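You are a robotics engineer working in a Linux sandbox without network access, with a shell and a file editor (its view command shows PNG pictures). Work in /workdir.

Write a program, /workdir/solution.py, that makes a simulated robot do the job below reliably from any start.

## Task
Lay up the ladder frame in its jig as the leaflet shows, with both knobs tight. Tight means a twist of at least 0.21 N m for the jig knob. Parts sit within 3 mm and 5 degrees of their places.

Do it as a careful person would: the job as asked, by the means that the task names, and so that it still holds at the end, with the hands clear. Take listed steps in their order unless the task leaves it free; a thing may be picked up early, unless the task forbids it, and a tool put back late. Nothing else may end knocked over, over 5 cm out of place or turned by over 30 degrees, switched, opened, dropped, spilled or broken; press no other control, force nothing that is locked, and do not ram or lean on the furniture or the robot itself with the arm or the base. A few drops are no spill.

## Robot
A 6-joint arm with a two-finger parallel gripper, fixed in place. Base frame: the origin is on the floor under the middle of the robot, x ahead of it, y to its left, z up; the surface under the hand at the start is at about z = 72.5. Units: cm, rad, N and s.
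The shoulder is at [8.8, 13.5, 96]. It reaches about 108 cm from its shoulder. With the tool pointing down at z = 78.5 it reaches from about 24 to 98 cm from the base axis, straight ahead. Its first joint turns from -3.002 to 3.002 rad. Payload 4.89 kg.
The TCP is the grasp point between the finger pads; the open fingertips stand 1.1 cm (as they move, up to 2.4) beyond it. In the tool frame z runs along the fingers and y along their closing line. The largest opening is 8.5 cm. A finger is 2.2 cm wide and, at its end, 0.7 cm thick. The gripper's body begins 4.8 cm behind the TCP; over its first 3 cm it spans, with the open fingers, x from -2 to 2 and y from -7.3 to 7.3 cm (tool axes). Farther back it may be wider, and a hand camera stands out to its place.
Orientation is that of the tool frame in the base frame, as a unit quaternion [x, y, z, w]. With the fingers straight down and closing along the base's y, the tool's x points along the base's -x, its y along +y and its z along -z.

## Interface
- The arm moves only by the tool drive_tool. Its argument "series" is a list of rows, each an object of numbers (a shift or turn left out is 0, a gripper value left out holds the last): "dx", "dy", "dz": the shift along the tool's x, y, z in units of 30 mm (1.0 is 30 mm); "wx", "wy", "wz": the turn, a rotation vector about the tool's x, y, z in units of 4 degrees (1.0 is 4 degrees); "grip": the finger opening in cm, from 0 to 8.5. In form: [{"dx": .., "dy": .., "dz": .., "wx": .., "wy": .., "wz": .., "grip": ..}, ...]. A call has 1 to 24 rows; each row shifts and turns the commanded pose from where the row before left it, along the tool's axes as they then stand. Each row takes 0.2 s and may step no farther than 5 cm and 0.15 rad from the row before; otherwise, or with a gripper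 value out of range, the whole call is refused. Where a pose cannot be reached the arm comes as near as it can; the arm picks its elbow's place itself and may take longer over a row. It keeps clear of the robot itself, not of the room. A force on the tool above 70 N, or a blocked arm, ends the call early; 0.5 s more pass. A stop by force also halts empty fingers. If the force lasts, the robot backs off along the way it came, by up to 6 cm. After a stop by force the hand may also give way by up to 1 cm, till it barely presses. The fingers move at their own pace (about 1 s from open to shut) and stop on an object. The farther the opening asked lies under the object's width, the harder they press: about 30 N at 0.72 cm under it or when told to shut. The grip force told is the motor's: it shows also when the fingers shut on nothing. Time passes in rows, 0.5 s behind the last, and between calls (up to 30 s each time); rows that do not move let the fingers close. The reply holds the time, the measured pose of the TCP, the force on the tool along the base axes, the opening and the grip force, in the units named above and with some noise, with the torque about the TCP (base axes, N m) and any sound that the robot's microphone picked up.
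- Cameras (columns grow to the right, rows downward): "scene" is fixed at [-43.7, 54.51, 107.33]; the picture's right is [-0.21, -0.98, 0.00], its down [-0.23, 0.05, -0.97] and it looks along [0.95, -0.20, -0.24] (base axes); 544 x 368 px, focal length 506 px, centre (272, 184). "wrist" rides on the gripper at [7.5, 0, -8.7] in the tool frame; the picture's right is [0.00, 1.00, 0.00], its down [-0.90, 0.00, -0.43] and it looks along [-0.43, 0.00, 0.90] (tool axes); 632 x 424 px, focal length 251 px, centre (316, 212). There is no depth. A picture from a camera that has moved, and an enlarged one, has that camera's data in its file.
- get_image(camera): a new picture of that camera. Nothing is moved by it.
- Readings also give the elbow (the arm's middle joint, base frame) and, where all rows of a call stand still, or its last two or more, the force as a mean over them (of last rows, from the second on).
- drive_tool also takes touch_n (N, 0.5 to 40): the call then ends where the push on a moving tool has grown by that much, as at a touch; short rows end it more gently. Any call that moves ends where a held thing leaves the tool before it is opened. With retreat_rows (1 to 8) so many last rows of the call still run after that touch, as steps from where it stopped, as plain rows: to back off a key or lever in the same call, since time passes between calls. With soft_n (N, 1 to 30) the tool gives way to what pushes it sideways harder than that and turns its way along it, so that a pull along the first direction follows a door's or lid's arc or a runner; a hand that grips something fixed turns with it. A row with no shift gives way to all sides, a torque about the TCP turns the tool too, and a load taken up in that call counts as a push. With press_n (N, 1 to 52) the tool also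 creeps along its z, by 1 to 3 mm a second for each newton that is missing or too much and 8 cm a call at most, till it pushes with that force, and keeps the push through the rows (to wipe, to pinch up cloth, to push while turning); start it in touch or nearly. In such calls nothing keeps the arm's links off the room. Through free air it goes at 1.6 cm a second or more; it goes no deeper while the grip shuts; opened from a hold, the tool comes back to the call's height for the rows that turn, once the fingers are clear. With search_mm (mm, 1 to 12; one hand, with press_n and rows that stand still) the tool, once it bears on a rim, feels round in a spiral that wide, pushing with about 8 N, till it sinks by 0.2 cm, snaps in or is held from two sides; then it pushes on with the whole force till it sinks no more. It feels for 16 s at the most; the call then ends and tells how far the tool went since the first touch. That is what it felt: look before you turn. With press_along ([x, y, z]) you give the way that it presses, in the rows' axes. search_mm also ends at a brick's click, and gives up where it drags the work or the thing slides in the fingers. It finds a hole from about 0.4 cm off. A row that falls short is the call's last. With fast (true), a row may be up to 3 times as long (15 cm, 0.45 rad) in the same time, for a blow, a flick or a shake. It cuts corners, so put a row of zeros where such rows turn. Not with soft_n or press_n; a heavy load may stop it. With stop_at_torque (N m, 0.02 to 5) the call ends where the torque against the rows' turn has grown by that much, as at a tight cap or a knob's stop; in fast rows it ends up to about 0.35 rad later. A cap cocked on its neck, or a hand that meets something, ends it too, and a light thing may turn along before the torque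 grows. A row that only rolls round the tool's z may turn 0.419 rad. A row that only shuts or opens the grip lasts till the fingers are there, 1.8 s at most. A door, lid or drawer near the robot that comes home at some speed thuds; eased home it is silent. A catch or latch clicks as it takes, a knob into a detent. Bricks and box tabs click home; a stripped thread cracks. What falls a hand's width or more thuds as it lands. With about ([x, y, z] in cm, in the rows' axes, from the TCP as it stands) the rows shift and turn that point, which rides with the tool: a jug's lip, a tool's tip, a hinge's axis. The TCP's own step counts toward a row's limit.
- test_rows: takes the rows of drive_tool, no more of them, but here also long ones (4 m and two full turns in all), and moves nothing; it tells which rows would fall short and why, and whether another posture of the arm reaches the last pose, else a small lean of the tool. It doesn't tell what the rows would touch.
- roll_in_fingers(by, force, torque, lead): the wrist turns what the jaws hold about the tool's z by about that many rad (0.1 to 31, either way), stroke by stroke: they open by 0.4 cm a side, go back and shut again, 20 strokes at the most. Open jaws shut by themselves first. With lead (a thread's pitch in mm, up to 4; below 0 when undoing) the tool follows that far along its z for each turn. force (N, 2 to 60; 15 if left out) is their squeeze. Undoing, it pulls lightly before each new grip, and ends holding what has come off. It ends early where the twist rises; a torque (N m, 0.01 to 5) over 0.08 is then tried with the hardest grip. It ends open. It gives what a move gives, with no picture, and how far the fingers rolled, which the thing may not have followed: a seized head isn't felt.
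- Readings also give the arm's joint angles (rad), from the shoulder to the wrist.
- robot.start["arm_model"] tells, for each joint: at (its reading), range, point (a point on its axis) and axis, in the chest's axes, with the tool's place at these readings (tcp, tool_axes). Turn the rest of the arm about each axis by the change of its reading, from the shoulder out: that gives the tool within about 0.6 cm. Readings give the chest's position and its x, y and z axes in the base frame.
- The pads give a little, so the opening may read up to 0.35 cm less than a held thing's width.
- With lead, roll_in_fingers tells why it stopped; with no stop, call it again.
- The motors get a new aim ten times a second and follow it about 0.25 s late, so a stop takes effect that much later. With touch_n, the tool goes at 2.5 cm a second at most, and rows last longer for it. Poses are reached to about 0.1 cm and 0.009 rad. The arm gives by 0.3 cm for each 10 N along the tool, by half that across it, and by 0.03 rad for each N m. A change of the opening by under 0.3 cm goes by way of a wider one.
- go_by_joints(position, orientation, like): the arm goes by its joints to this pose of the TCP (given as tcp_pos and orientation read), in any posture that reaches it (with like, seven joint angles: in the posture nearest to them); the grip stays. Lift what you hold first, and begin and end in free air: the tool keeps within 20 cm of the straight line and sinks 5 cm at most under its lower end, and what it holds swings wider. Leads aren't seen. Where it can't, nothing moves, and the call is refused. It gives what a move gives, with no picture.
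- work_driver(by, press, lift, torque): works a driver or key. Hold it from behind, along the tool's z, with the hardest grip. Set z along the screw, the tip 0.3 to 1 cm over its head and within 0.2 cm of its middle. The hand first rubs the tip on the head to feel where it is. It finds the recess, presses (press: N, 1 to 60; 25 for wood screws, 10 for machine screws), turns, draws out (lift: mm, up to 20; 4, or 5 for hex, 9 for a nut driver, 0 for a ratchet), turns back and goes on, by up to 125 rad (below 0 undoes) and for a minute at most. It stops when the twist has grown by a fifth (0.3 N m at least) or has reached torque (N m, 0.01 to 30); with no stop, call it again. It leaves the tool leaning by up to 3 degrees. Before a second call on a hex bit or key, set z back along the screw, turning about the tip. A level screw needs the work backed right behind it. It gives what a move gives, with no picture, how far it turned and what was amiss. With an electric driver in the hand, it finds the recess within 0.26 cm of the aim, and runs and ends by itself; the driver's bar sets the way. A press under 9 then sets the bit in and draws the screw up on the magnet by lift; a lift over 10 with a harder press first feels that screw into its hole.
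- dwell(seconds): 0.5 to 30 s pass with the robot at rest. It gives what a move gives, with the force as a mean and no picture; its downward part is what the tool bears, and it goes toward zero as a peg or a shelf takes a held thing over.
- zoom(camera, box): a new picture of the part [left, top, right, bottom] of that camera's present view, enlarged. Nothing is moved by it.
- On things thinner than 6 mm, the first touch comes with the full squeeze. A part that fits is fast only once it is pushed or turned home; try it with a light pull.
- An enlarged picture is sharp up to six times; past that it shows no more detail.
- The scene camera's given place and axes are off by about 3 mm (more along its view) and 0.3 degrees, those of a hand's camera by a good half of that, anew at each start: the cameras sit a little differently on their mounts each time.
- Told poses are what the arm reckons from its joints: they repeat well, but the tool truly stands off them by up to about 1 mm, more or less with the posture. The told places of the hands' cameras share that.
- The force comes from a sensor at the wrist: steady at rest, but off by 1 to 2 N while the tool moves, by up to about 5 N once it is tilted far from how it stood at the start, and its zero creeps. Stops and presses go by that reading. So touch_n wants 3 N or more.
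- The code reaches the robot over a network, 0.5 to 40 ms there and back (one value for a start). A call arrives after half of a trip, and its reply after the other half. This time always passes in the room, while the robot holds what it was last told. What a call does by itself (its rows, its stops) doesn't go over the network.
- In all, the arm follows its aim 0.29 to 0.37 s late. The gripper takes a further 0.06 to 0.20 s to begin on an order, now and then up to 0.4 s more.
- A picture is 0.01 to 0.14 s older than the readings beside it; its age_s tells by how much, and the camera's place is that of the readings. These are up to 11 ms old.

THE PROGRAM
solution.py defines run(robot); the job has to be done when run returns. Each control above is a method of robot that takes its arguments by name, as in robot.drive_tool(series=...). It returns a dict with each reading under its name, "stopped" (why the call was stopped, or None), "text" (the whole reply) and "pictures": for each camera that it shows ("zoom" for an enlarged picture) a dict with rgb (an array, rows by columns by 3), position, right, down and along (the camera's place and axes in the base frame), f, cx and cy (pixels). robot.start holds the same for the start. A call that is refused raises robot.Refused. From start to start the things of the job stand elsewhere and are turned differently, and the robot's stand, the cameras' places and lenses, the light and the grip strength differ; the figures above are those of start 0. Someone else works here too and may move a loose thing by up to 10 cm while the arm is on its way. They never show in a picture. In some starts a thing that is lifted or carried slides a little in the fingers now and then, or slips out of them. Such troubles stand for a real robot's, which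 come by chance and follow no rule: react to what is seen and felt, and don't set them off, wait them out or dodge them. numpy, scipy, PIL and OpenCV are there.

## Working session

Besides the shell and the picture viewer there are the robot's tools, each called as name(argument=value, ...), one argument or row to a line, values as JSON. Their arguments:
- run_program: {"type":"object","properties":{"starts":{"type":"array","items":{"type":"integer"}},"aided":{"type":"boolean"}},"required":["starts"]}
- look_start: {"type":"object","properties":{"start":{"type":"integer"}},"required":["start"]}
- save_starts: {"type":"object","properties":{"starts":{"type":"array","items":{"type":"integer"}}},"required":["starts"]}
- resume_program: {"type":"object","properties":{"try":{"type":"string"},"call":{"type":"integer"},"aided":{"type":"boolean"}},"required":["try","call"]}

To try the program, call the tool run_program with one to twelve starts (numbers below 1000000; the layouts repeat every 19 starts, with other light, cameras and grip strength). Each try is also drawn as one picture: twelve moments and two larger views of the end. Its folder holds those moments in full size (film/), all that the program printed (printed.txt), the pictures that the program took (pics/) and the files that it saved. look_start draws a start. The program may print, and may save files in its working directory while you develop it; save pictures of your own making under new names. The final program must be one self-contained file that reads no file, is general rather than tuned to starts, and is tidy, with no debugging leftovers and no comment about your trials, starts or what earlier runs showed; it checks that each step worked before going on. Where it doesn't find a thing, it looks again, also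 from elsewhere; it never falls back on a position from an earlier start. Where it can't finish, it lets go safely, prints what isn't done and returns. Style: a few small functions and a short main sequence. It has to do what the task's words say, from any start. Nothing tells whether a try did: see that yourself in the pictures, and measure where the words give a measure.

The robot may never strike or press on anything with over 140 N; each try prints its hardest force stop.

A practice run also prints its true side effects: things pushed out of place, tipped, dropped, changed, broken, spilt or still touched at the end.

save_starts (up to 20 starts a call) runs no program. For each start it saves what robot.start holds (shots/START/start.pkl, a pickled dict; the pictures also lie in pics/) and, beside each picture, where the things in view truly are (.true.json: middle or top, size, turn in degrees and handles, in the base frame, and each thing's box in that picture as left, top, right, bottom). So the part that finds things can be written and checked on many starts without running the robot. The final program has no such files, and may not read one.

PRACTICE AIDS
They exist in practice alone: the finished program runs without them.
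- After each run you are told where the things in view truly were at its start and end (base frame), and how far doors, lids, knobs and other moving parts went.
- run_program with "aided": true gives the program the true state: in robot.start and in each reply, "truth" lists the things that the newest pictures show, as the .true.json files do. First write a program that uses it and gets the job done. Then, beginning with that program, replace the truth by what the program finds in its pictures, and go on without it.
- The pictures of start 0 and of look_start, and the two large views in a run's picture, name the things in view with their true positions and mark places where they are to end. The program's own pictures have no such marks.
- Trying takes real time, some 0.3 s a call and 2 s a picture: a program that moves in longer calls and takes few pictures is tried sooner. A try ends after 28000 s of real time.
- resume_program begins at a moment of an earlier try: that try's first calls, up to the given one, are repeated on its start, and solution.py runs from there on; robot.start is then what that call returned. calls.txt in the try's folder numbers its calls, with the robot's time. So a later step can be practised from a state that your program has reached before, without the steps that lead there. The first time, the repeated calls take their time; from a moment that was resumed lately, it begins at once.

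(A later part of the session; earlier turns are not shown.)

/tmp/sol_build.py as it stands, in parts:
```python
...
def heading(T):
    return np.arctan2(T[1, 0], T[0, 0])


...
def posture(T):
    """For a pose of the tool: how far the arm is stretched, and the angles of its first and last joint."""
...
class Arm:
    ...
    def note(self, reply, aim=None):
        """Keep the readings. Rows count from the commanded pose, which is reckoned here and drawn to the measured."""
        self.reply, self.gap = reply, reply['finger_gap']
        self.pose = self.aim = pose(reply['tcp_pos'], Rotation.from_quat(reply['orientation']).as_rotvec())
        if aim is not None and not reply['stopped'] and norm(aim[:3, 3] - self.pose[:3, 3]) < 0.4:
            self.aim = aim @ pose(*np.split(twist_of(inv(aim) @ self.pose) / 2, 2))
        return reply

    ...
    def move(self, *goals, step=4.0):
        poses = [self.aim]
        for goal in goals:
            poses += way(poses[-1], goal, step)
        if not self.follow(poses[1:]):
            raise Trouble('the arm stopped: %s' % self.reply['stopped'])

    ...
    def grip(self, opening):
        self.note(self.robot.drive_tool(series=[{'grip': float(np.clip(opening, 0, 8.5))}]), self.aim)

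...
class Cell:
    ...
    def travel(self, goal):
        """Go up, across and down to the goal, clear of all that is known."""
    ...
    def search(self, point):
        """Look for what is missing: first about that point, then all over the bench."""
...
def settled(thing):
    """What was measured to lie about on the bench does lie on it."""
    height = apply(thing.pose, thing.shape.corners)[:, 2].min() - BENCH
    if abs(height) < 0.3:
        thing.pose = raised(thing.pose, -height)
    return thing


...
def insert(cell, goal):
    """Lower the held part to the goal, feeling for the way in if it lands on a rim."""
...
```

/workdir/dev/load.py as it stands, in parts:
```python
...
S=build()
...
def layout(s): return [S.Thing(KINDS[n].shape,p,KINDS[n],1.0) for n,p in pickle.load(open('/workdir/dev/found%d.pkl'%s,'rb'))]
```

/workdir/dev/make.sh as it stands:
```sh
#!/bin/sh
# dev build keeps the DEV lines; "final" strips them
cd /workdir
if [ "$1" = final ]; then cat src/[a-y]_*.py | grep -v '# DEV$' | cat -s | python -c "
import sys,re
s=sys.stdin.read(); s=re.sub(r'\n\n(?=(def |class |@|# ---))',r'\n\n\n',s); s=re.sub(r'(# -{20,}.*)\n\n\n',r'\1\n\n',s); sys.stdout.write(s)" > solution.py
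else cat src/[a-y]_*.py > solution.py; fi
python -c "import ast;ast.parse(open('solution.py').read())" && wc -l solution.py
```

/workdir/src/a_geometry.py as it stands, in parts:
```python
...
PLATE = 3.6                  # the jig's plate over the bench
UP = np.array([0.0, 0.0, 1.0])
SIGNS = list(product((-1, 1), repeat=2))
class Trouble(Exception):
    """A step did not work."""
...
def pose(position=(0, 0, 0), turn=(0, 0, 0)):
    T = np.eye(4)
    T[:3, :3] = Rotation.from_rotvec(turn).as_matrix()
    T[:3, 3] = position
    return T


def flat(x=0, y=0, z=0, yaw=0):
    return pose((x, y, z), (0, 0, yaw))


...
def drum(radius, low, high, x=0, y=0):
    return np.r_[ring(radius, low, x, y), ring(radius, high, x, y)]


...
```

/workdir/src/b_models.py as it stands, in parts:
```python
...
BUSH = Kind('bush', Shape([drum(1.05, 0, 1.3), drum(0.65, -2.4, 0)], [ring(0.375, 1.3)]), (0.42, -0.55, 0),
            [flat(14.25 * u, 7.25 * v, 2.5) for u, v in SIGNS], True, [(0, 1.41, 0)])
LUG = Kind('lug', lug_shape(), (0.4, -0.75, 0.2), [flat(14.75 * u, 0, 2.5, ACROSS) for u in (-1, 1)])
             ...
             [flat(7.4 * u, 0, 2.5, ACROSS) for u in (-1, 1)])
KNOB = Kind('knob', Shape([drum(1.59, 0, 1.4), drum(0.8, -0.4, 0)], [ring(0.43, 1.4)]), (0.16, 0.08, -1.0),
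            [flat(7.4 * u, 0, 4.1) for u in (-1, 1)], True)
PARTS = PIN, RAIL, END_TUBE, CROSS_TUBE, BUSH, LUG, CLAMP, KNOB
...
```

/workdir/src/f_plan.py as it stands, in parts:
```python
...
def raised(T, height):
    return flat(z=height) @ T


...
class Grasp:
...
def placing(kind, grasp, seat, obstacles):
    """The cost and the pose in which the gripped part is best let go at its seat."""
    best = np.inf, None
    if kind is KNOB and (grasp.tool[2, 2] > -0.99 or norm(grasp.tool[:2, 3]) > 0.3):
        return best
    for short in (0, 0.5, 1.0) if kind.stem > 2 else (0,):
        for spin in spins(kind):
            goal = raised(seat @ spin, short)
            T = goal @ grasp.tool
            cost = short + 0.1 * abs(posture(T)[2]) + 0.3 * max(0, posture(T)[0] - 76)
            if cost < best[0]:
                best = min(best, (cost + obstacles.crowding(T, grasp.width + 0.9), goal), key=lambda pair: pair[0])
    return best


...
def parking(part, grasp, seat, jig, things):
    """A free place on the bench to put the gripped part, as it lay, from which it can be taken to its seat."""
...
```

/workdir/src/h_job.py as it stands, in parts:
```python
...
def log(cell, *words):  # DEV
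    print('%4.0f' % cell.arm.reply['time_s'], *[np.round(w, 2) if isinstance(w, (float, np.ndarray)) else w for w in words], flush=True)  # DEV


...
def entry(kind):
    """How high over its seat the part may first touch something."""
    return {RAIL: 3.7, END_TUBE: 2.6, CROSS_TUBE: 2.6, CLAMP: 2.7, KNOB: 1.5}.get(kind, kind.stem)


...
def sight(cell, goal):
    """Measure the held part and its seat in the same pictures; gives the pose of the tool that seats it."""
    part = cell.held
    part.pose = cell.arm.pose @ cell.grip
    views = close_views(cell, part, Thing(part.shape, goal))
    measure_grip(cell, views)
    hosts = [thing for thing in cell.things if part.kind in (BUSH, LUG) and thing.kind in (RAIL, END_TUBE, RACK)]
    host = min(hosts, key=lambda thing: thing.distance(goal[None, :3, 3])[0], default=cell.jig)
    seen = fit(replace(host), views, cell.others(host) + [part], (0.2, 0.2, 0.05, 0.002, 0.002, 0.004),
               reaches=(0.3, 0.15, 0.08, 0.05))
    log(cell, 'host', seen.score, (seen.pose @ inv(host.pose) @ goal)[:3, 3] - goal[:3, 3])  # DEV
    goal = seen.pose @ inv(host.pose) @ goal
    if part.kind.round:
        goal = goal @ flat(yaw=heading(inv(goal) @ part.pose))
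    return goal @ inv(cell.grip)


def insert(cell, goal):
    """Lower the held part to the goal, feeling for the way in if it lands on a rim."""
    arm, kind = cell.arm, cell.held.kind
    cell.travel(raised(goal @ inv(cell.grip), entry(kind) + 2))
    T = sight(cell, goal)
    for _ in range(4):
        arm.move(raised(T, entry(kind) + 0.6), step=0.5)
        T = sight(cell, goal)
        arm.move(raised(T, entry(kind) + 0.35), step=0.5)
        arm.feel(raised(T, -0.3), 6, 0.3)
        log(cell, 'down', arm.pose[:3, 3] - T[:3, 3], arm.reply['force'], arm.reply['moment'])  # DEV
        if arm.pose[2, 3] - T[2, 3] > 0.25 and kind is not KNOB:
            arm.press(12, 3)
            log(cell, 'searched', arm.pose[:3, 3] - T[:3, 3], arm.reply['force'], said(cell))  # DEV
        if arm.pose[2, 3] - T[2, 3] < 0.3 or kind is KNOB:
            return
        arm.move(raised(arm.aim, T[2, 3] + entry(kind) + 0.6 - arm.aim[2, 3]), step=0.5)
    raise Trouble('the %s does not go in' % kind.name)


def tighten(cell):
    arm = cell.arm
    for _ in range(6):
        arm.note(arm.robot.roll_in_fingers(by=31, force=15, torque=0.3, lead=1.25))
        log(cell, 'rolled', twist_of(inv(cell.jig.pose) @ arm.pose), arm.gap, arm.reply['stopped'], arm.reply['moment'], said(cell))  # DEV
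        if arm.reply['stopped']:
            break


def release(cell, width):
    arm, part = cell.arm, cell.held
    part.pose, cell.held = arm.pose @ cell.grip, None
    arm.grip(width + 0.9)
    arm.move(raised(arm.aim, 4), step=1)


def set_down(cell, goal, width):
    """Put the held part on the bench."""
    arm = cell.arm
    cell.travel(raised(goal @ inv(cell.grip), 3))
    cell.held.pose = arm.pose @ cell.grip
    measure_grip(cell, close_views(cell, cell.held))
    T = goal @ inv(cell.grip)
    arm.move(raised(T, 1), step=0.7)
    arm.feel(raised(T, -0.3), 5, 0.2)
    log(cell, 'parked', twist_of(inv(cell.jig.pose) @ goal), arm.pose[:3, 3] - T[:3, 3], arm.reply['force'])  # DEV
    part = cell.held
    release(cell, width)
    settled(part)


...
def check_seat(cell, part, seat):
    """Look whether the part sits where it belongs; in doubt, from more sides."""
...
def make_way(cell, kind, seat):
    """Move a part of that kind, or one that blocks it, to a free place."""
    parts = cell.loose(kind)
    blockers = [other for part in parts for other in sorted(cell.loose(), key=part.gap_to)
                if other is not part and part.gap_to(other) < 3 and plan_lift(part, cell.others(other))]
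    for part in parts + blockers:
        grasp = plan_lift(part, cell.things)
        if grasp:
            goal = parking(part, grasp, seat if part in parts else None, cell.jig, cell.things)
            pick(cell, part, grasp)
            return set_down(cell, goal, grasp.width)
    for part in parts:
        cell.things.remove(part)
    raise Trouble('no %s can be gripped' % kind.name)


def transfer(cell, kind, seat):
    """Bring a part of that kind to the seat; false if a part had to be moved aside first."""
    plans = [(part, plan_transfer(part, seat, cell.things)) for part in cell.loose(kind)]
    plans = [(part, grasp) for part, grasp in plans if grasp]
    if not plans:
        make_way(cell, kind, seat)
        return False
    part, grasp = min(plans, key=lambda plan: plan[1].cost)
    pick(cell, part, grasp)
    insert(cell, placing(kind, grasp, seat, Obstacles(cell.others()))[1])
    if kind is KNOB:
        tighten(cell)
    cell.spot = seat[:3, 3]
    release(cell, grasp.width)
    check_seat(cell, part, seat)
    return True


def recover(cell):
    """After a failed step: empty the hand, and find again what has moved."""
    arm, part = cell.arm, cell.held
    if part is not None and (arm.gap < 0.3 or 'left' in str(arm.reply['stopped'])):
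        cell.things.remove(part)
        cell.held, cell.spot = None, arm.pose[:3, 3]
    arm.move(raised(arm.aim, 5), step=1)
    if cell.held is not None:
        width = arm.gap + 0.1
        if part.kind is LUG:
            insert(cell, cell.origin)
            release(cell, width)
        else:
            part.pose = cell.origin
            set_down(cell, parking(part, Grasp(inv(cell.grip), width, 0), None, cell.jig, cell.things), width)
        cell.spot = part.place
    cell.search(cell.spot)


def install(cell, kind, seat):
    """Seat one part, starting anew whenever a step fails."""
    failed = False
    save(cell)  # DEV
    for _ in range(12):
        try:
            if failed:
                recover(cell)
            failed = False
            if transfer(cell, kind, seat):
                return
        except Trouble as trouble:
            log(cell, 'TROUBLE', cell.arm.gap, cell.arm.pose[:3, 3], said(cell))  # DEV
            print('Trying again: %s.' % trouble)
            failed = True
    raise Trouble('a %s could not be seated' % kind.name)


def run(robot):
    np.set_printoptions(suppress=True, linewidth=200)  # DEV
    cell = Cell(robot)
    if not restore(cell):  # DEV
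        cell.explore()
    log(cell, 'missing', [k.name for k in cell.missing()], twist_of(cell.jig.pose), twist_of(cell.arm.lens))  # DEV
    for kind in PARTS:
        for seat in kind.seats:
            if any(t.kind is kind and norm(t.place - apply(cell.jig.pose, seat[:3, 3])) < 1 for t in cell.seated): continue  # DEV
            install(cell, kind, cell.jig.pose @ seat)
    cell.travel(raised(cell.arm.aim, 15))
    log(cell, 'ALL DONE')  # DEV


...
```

```bash
cd /workdir; head -70 runs/014_start1/printed.txt | cut -c1-330; ls runs/014_start1; python - <<'EOF'
import sys,pickle; sys.path.insert(0,'/workdir/dev')
from load import *
for t in layout(1):
    if t.kind is S.KNOB: print(t.place)
EOF
```

```text
 509 missing [] [47.67 40.6  76.04 -0.    0.   -0.79] [-0.17  0.04 -0.3   0.   -0.   -0.  ]
 514 seen lug 0.34 [-0.23  0.34 -0.   -0.   -0.   -0.03] grasp 0.1 [28.    9.49  3.61 -0.01 -3.14 -0.01]
 514 TROUBLE 4.49 [74.17 27.44 90.6 ] 1.0]]
Trying again: the lug is not where it was.
  forget rack 0.19805383315595468
  wanted ['rack'] found [('rack', 0.97, array([29.04, -0.8 , -3.58,  0.  ,  0.  ,  1.55]))]
  wanted ['lug'] found [('lug', 0.69, array([29.24, 10.66, -0.62,  0.01, -0.  , -0.02]))]
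 530 seen lug 0.77 [ 0.05 -0.01  0.   -0.    0.    0.  ] grasp 0.11 [29.24 10.61  3.53  0.03  3.14  0.02]
 537 grip 0.59 43.2 [-0.01  0.03  0.   -0.    0.    0.  ] [0.0, -0.1, -0.2] [0.02, 0.01, 0.01]
 543 in hand [0.84] [ 0.04  0.05  0.01  0.01 -0.    0.  ] 0.59 [0.2, -0.2, -1.3] [0.05, 0.05, 0.01]
 543 host 0.84 [ 0.01  0.08 -0.01]
 544 in hand [0.86] [ 0.17 -0.03 -0.23 -0.   -0.01  0.  ] 0.59 [0.5, 0.1, -1.3] [0.01, 0.1, 0.02]
 544 host 0.83 [-0.    0.05 -0.01]
 548 down [-0.01 -0.02  0.21] [0.4, 0.0, -0.1] [0.02, 0.01, 0.01]
 554 PLACED lug 0.84 0.41 [ 0.06  0.04  0.1  -0.   -0.    0.  ]
 558 seen clamp 0.93 [ 0.02  0.01 -0.03  0.    0.    0.  ] grasp 0.14 [  9.66 -17.24  -0.89   0.02  -3.14   0.04]
 566 grip 2.5 43.4 [ 0.   -0.02  0.07 -0.01 -0.    0.  ] [0.3, 0.2, -0.6] [0.0, 0.06, 0.01]
 572 in hand [0.88] [ 0.03 -0.01 -0.05 -0.    0.    0.  ] 2.5 [0.4, -0.2, -1.7] [0.03, 0.05, 0.0]
 572 host 0.84 [ 0.03  0.01 -0.01]
 573 in hand [0.88] [ 0.01  0.02  0.01  0.   -0.   -0.  ] 2.5 [0.4, 0.2, -1.9] [-0.02, 0.06, 0.02]
 573 host 0.82 [ 0.01  0.01 -0.  ]
 578 down [ 0.07 -0.01  0.  ] [0.4, 0.4, -1.0] [0.04, -0.01, 0.02]
 583 PLACED clamp 0.88 0.27 [ 0.02 -0.06 -0.06 -0.   -0.01  0.01]
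 588 seen clamp 0.93 [ 0.04 -0.01 -0.02  0.    0.   -0.  ] grasp 0.23 [-10.5  -16.71  -0.92  -0.16   3.14  -0.03]
 596 grip 2.5 43.2 [ 0.01  0.03 -0.1  -0.    0.    0.  ] [0.1, -0.2, 0.7] [0.0, 0.07, 0.02]
 602 in hand [0.88] [0.02 0.03 0.09 0.   0.   0.  ] 2.5 [0.2, 0.1, -1.8] [-0.02, 0.04, 0.01]
 602 host 0.78 [0. 0. 0.]
 603 in hand [0.88] [-0.01 -0.03  0.03 -0.    0.    0.  ] 2.5 [0.7, 0.2, -2.0] [-0.04, 0.09, 0.02]
 603 host 0.78 [ 0.01  0.02 -0.01]
 608 down [ 0.09  0.04 -0.  ] [0.8, -0.1, -0.9] [0.04, 0.03, 0.0]
 614 PLACED clamp 0.88 0.16 [ 0.02 -0.03 -0.03 -0.   -0.01 -0.  ]
 619 seen knob 0.89 [ 0.03  0.01  0.    0.   -0.   -0.02] grasp 0.06 [ 38.43 -12.91  -0.6    0.84  -3.02  -0.01]
 625 grip 3.12 43.5 [-0.    0.02 -0.03  0.   -0.   -0.  ] [0.6, -0.1, -0.5] [0.01, 0.1, 0.02]
 631 in hand [0.76] [-0.04  0.05  0.19  0.01 -0.02  0.  ] 3.12 [0.6, -0.3, -1.2] [0.06, 0.08, 0.0]
 631 host 0.8 [ 0.03  0.02 -0.01]
 633 in hand [0.74] [ 0.   -0.04 -0.   -0.   -0.01 -0.  ] 3.12 [0.5, 0.2, -1.0] [-0.04, 0.08, -0.01]
 633 host 0.8 [ 0.03 -0.01  0.  ]
 635 down [ 0.02 -0.02  1.26] [0.4, 0.2, -0.3] [0.0, 0.04, 0.02]
 657 rolled [-7.29 -0.06  7.9   2.56 -1.78  0.01] 0.0 the grip shut on nothing [0.0, 0.08, 0.0] ingers rolled: 2.793 | strokes: 2 | stopped: the grip shut on nothing
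 664 PLACED knob 0.29 3.68 [-0.1   0.17  1.09  0.01  0.01  1.4 ]
 666 PLACED knob 0.32 4.3 [-0.1   0.07  1.28  0.01  0.01  1.4 ]
 672 PLACED knob 0.38 4.46 [-0.1   0.05  1.33  0.    0.    1.4 ]
 672 TROUBLE 4.52 [46.56 43.74 92.39] 
Trying again: the knob does not sit right.
  forget knob 0.2389297551238323
  wanted ['knob'] found []
  wanted ['knob'] found []
  wanted ['knob'] found []
 717 seen knob 0.86 [-0.02  0.02  0.    0.   -0.    0.01] grasp 0.06 [39.11 13.03 -0.58  1.2  -2.9  -0.  ]
 723 grip 3.12 43.9 [ 0.07  0.02  0.06 -0.    0.    0.  ] [0.8, -0.2, -0.6] [0.03, 0.13, 0.0]
 729 in hand [0.77] [-0.14  0.06  0.11  0.01 -0.02  0.  ] 3.12 [0.8, -0.3, -1.0] [0.05, 0.11, 0.0]
 729 host 0.8 [ 0.02  0.01 -0.  ]
 731 in hand [0.78] [-0.05  0.01  0.01  0.    0.01  0.  ] 3.12 [0.4, -0.3, -0.8] [0.04, 0.06, 0.03]
 731 host 0.81 [ 0.03  0.02 -0.02]
 734 down [0.04 0.11 0.6 ] [0.9, 0.0, -0.2] [0.1, 0.04, 0.04]
 804 rolled [-7.36  0.07  7.19  1.78  2.59 -0.01] 4.68 None [0.02, 0.13, 0.01] ingers rolled: 18.5 | strokes: 7
 871 rolled [-7.37  0.11  7.05 -1.77 -2.6   0.01] 4.68 None [0.05, 0.12, 0.0] ingers rolled: 15.708 | strokes: 6
 908 rolled [-7.37  0.11  7.    2.6  -1.75 -0.01] 4.6 the twist at the wrist rose to the torque asked for [0.06, 0.08, 0.0] ingers rolled: 3.944 | strokes: 4 | stopped: the twist at the wrist rose to the torque asked for
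 914 PLACED knob 0.86 0.14 [-0.02  0.02 -0.03 -0.    0.01  1.17]
 914 TROUBLE 4.52 [42.52 45.89 92.11] 
Trying again: no knob can be gripped.
  wanted ['knob'] found []
  wanted ['knob'] found []
  wanted ['knob'] found []
 950 TROUBLE 8.5 [38.63 33.71 98.34] 1.0]]
Trying again: no knob can be gripped.
  wanted ['knob'] found []
  wanted ['knob'] found []
  wanted ['knob'] found []
 990 TROUBLE 8.5 [38.59 33.79 98.43] 1.0]]
calls.txt
film
film.png
pics
printed.txt
solution.py
state_0509.4.pkl
state_0553.5.pkl
state_0583.4.pkl
state_0613.6.pkl
state_0913.5.pkl
[65.681  4.3   72.911]
[84.513 22.146 72.901]
```

View /workdir/runs/014_start1/film.png

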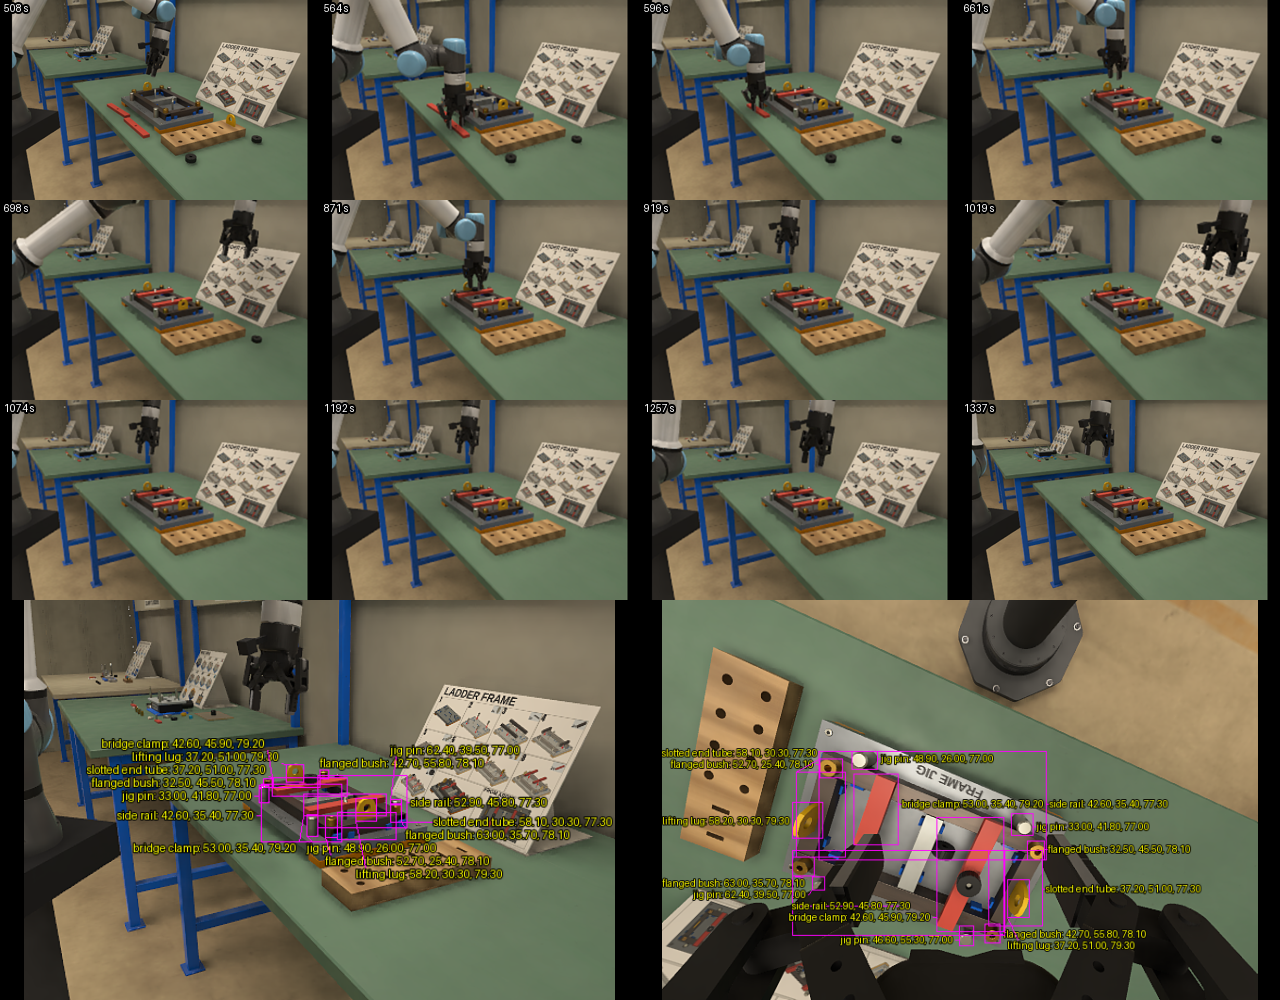

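```bash
cd /workdir; python - <<'EOF'
p='src/b_models.py'; s=open(p).read()
s=s.replace("drum(1.59, 0, 1.4)","drum(1.565, 0, 1.4)")
open(p,'w').write(s)
p='src/f_plan.py'; s=open(p).read()
s=s.replace("for short in (0, 0.5, 1.0) if kind.stem > 2 else (0,):","for short in {KNOB: [THREAD], BUSH: [0, 0.5, 1.0], LUG: [0, 0.5, 1.0]}.get(kind, [0]):")
s=s.replace("cost = short + 0.1 * abs(posture(T)[2])","cost = short * (kind is not KNOB) + 0.1 * abs(posture(T)[2])")
open(p,'w').write(s)
p='src/a_geometry.py'; s=open(p).read()
s=s.replace("UP = np.array","THREAD = 0.7                 # how high over its seat a knob meets the thread\nUP = np.array",1)
open(p,'w').write(s)
p='src/h_job.py'; s=open(p).read()
s=s.replace("KNOB: 1.5}","KNOB: 1.5 - THREAD}")
s=s.replace(" > 0.25 and kind is not KNOB:"," > 0.25:").replace(" < 0.3 or kind is KNOB:"," < 0.3:")
i=s.index('def tighten'); j=s.index('def release')
s=s[:i]+'''def tighten(arm):
    """Run the knob down its thread till it takes the full twist."""
    for _ in range(5):
        stopped = arm.note(arm.robot.roll_in_fingers(by=31, force=15, torque=TWIST, lead=1.25))['stopped']
        print('   rolled', np.round(arm.pose[:3, 3], 2), arm.gap, stopped, arm.reply['moment'], arm.reply['text'].split('chest axes')[-1][53:].replace('\\n', ' | '))  # DEV
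        if stopped and 'torque' in stopped:
            return
        if stopped:
            break
    raise Trouble('the knob did not come tight')


'''+s[j:]
s=s.replace('''    if kind is KNOB:
        tighten(cell)
    cell.spot = seat[:3, 3]
    release(cell, grasp.width)
    check_seat(cell, part, seat)
''','''    cell.spot, part.pose = seat[:3, 3], seat @ flat(yaw=heading(inv(seat) @ cell.arm.pose @ cell.grip))
    cell.held = None
    if kind is KNOB:
        tighten(cell.arm)
    let_go(cell.arm)
    check_seat(cell, part, seat)
''')
i=s.index('def release'); j=s.index('def set_down')
s=s[:i]+'''def let_go(arm):
    if arm.reply['grasp_force'] > 5:
        arm.grip(arm.gap + 0.95)
    arm.move(raised(arm.aim, 4), step=1)


'''+s[j:]
s=s.replace("def set_down(cell, goal, width):","def set_down(cell, goal):").replace("set_down(cell, goal, grasp.width)","set_down(cell, goal)")
s=s.replace('''    part = cell.held
    release(cell, width)
    settled(part)
''','''    cell.held.pose, cell.held, cell.spot = goal, None, goal[:3, 3]
    let_go(arm)
''')
s=s.replace('''    if cell.held is not None:
        width = arm.gap + 0.1
        if part.kind is LUG:
            insert(cell, cell.origin)
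            release(cell, width)
        else:
            part.pose = cell.origin
            set_down(cell, parking(part, Grasp(inv(cell.grip), width, 0), None, cell.jig, cell.things), width)
        cell.spot = part.place
    cell.search(cell.spot)
''','''    if cell.held is not None:
        put_aside(cell)
    cell.search(cell.spot)
''')
s=s.replace('''def recover(cell):''','''def put_aside(cell):
    """Empty the hand: a lug goes back to its slot, any other part onto the bench."""
    part = cell.held
    if part.kind is LUG and cell.origin[2, 2] > 0.9:
        insert(cell, cell.origin)
        part.pose, cell.held, cell.spot = cell.origin, None, cell.origin[:3, 3]
        let_go(cell.arm)
    else:
        part.pose = cell.origin
        set_down(cell, parking(part, Grasp(inv(cell.grip), cell.arm.gap, 0), None, cell.jig, cell.things))


def recover(cell):''')
s=s.replace("for _ in range(12):","for _ in range(5):")
s=s.replace('''    for kind in PARTS:
        for seat in kind.seats:
            if any(''','''    try:
      for kind in PARTS:
        for seat in kind.seats:
            if any(''').replace('''    cell.travel(raised(cell.arm.aim, 15))
    log(cell, 'ALL DONE')  # DEV
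''','''    except Trouble as trouble:
        return print('NOT DONE', trouble)
    cell.travel(raised(cell.arm.aim, 15))
    log(cell, 'ALL DONE')  # DEV
''')
s=s.replace("[55:]","[53:]")
open(p,'w').write(s)
p='src/a_geometry.py'; s=open(p).read()
s=s.replace("UP = np.array","TWIST = 0.32                 # N m, for the knobs\nUP = np.array",1)
open(p,'w').write(s)
EOF
sh dev/make.sh
```

```text
1221 solution.py
```

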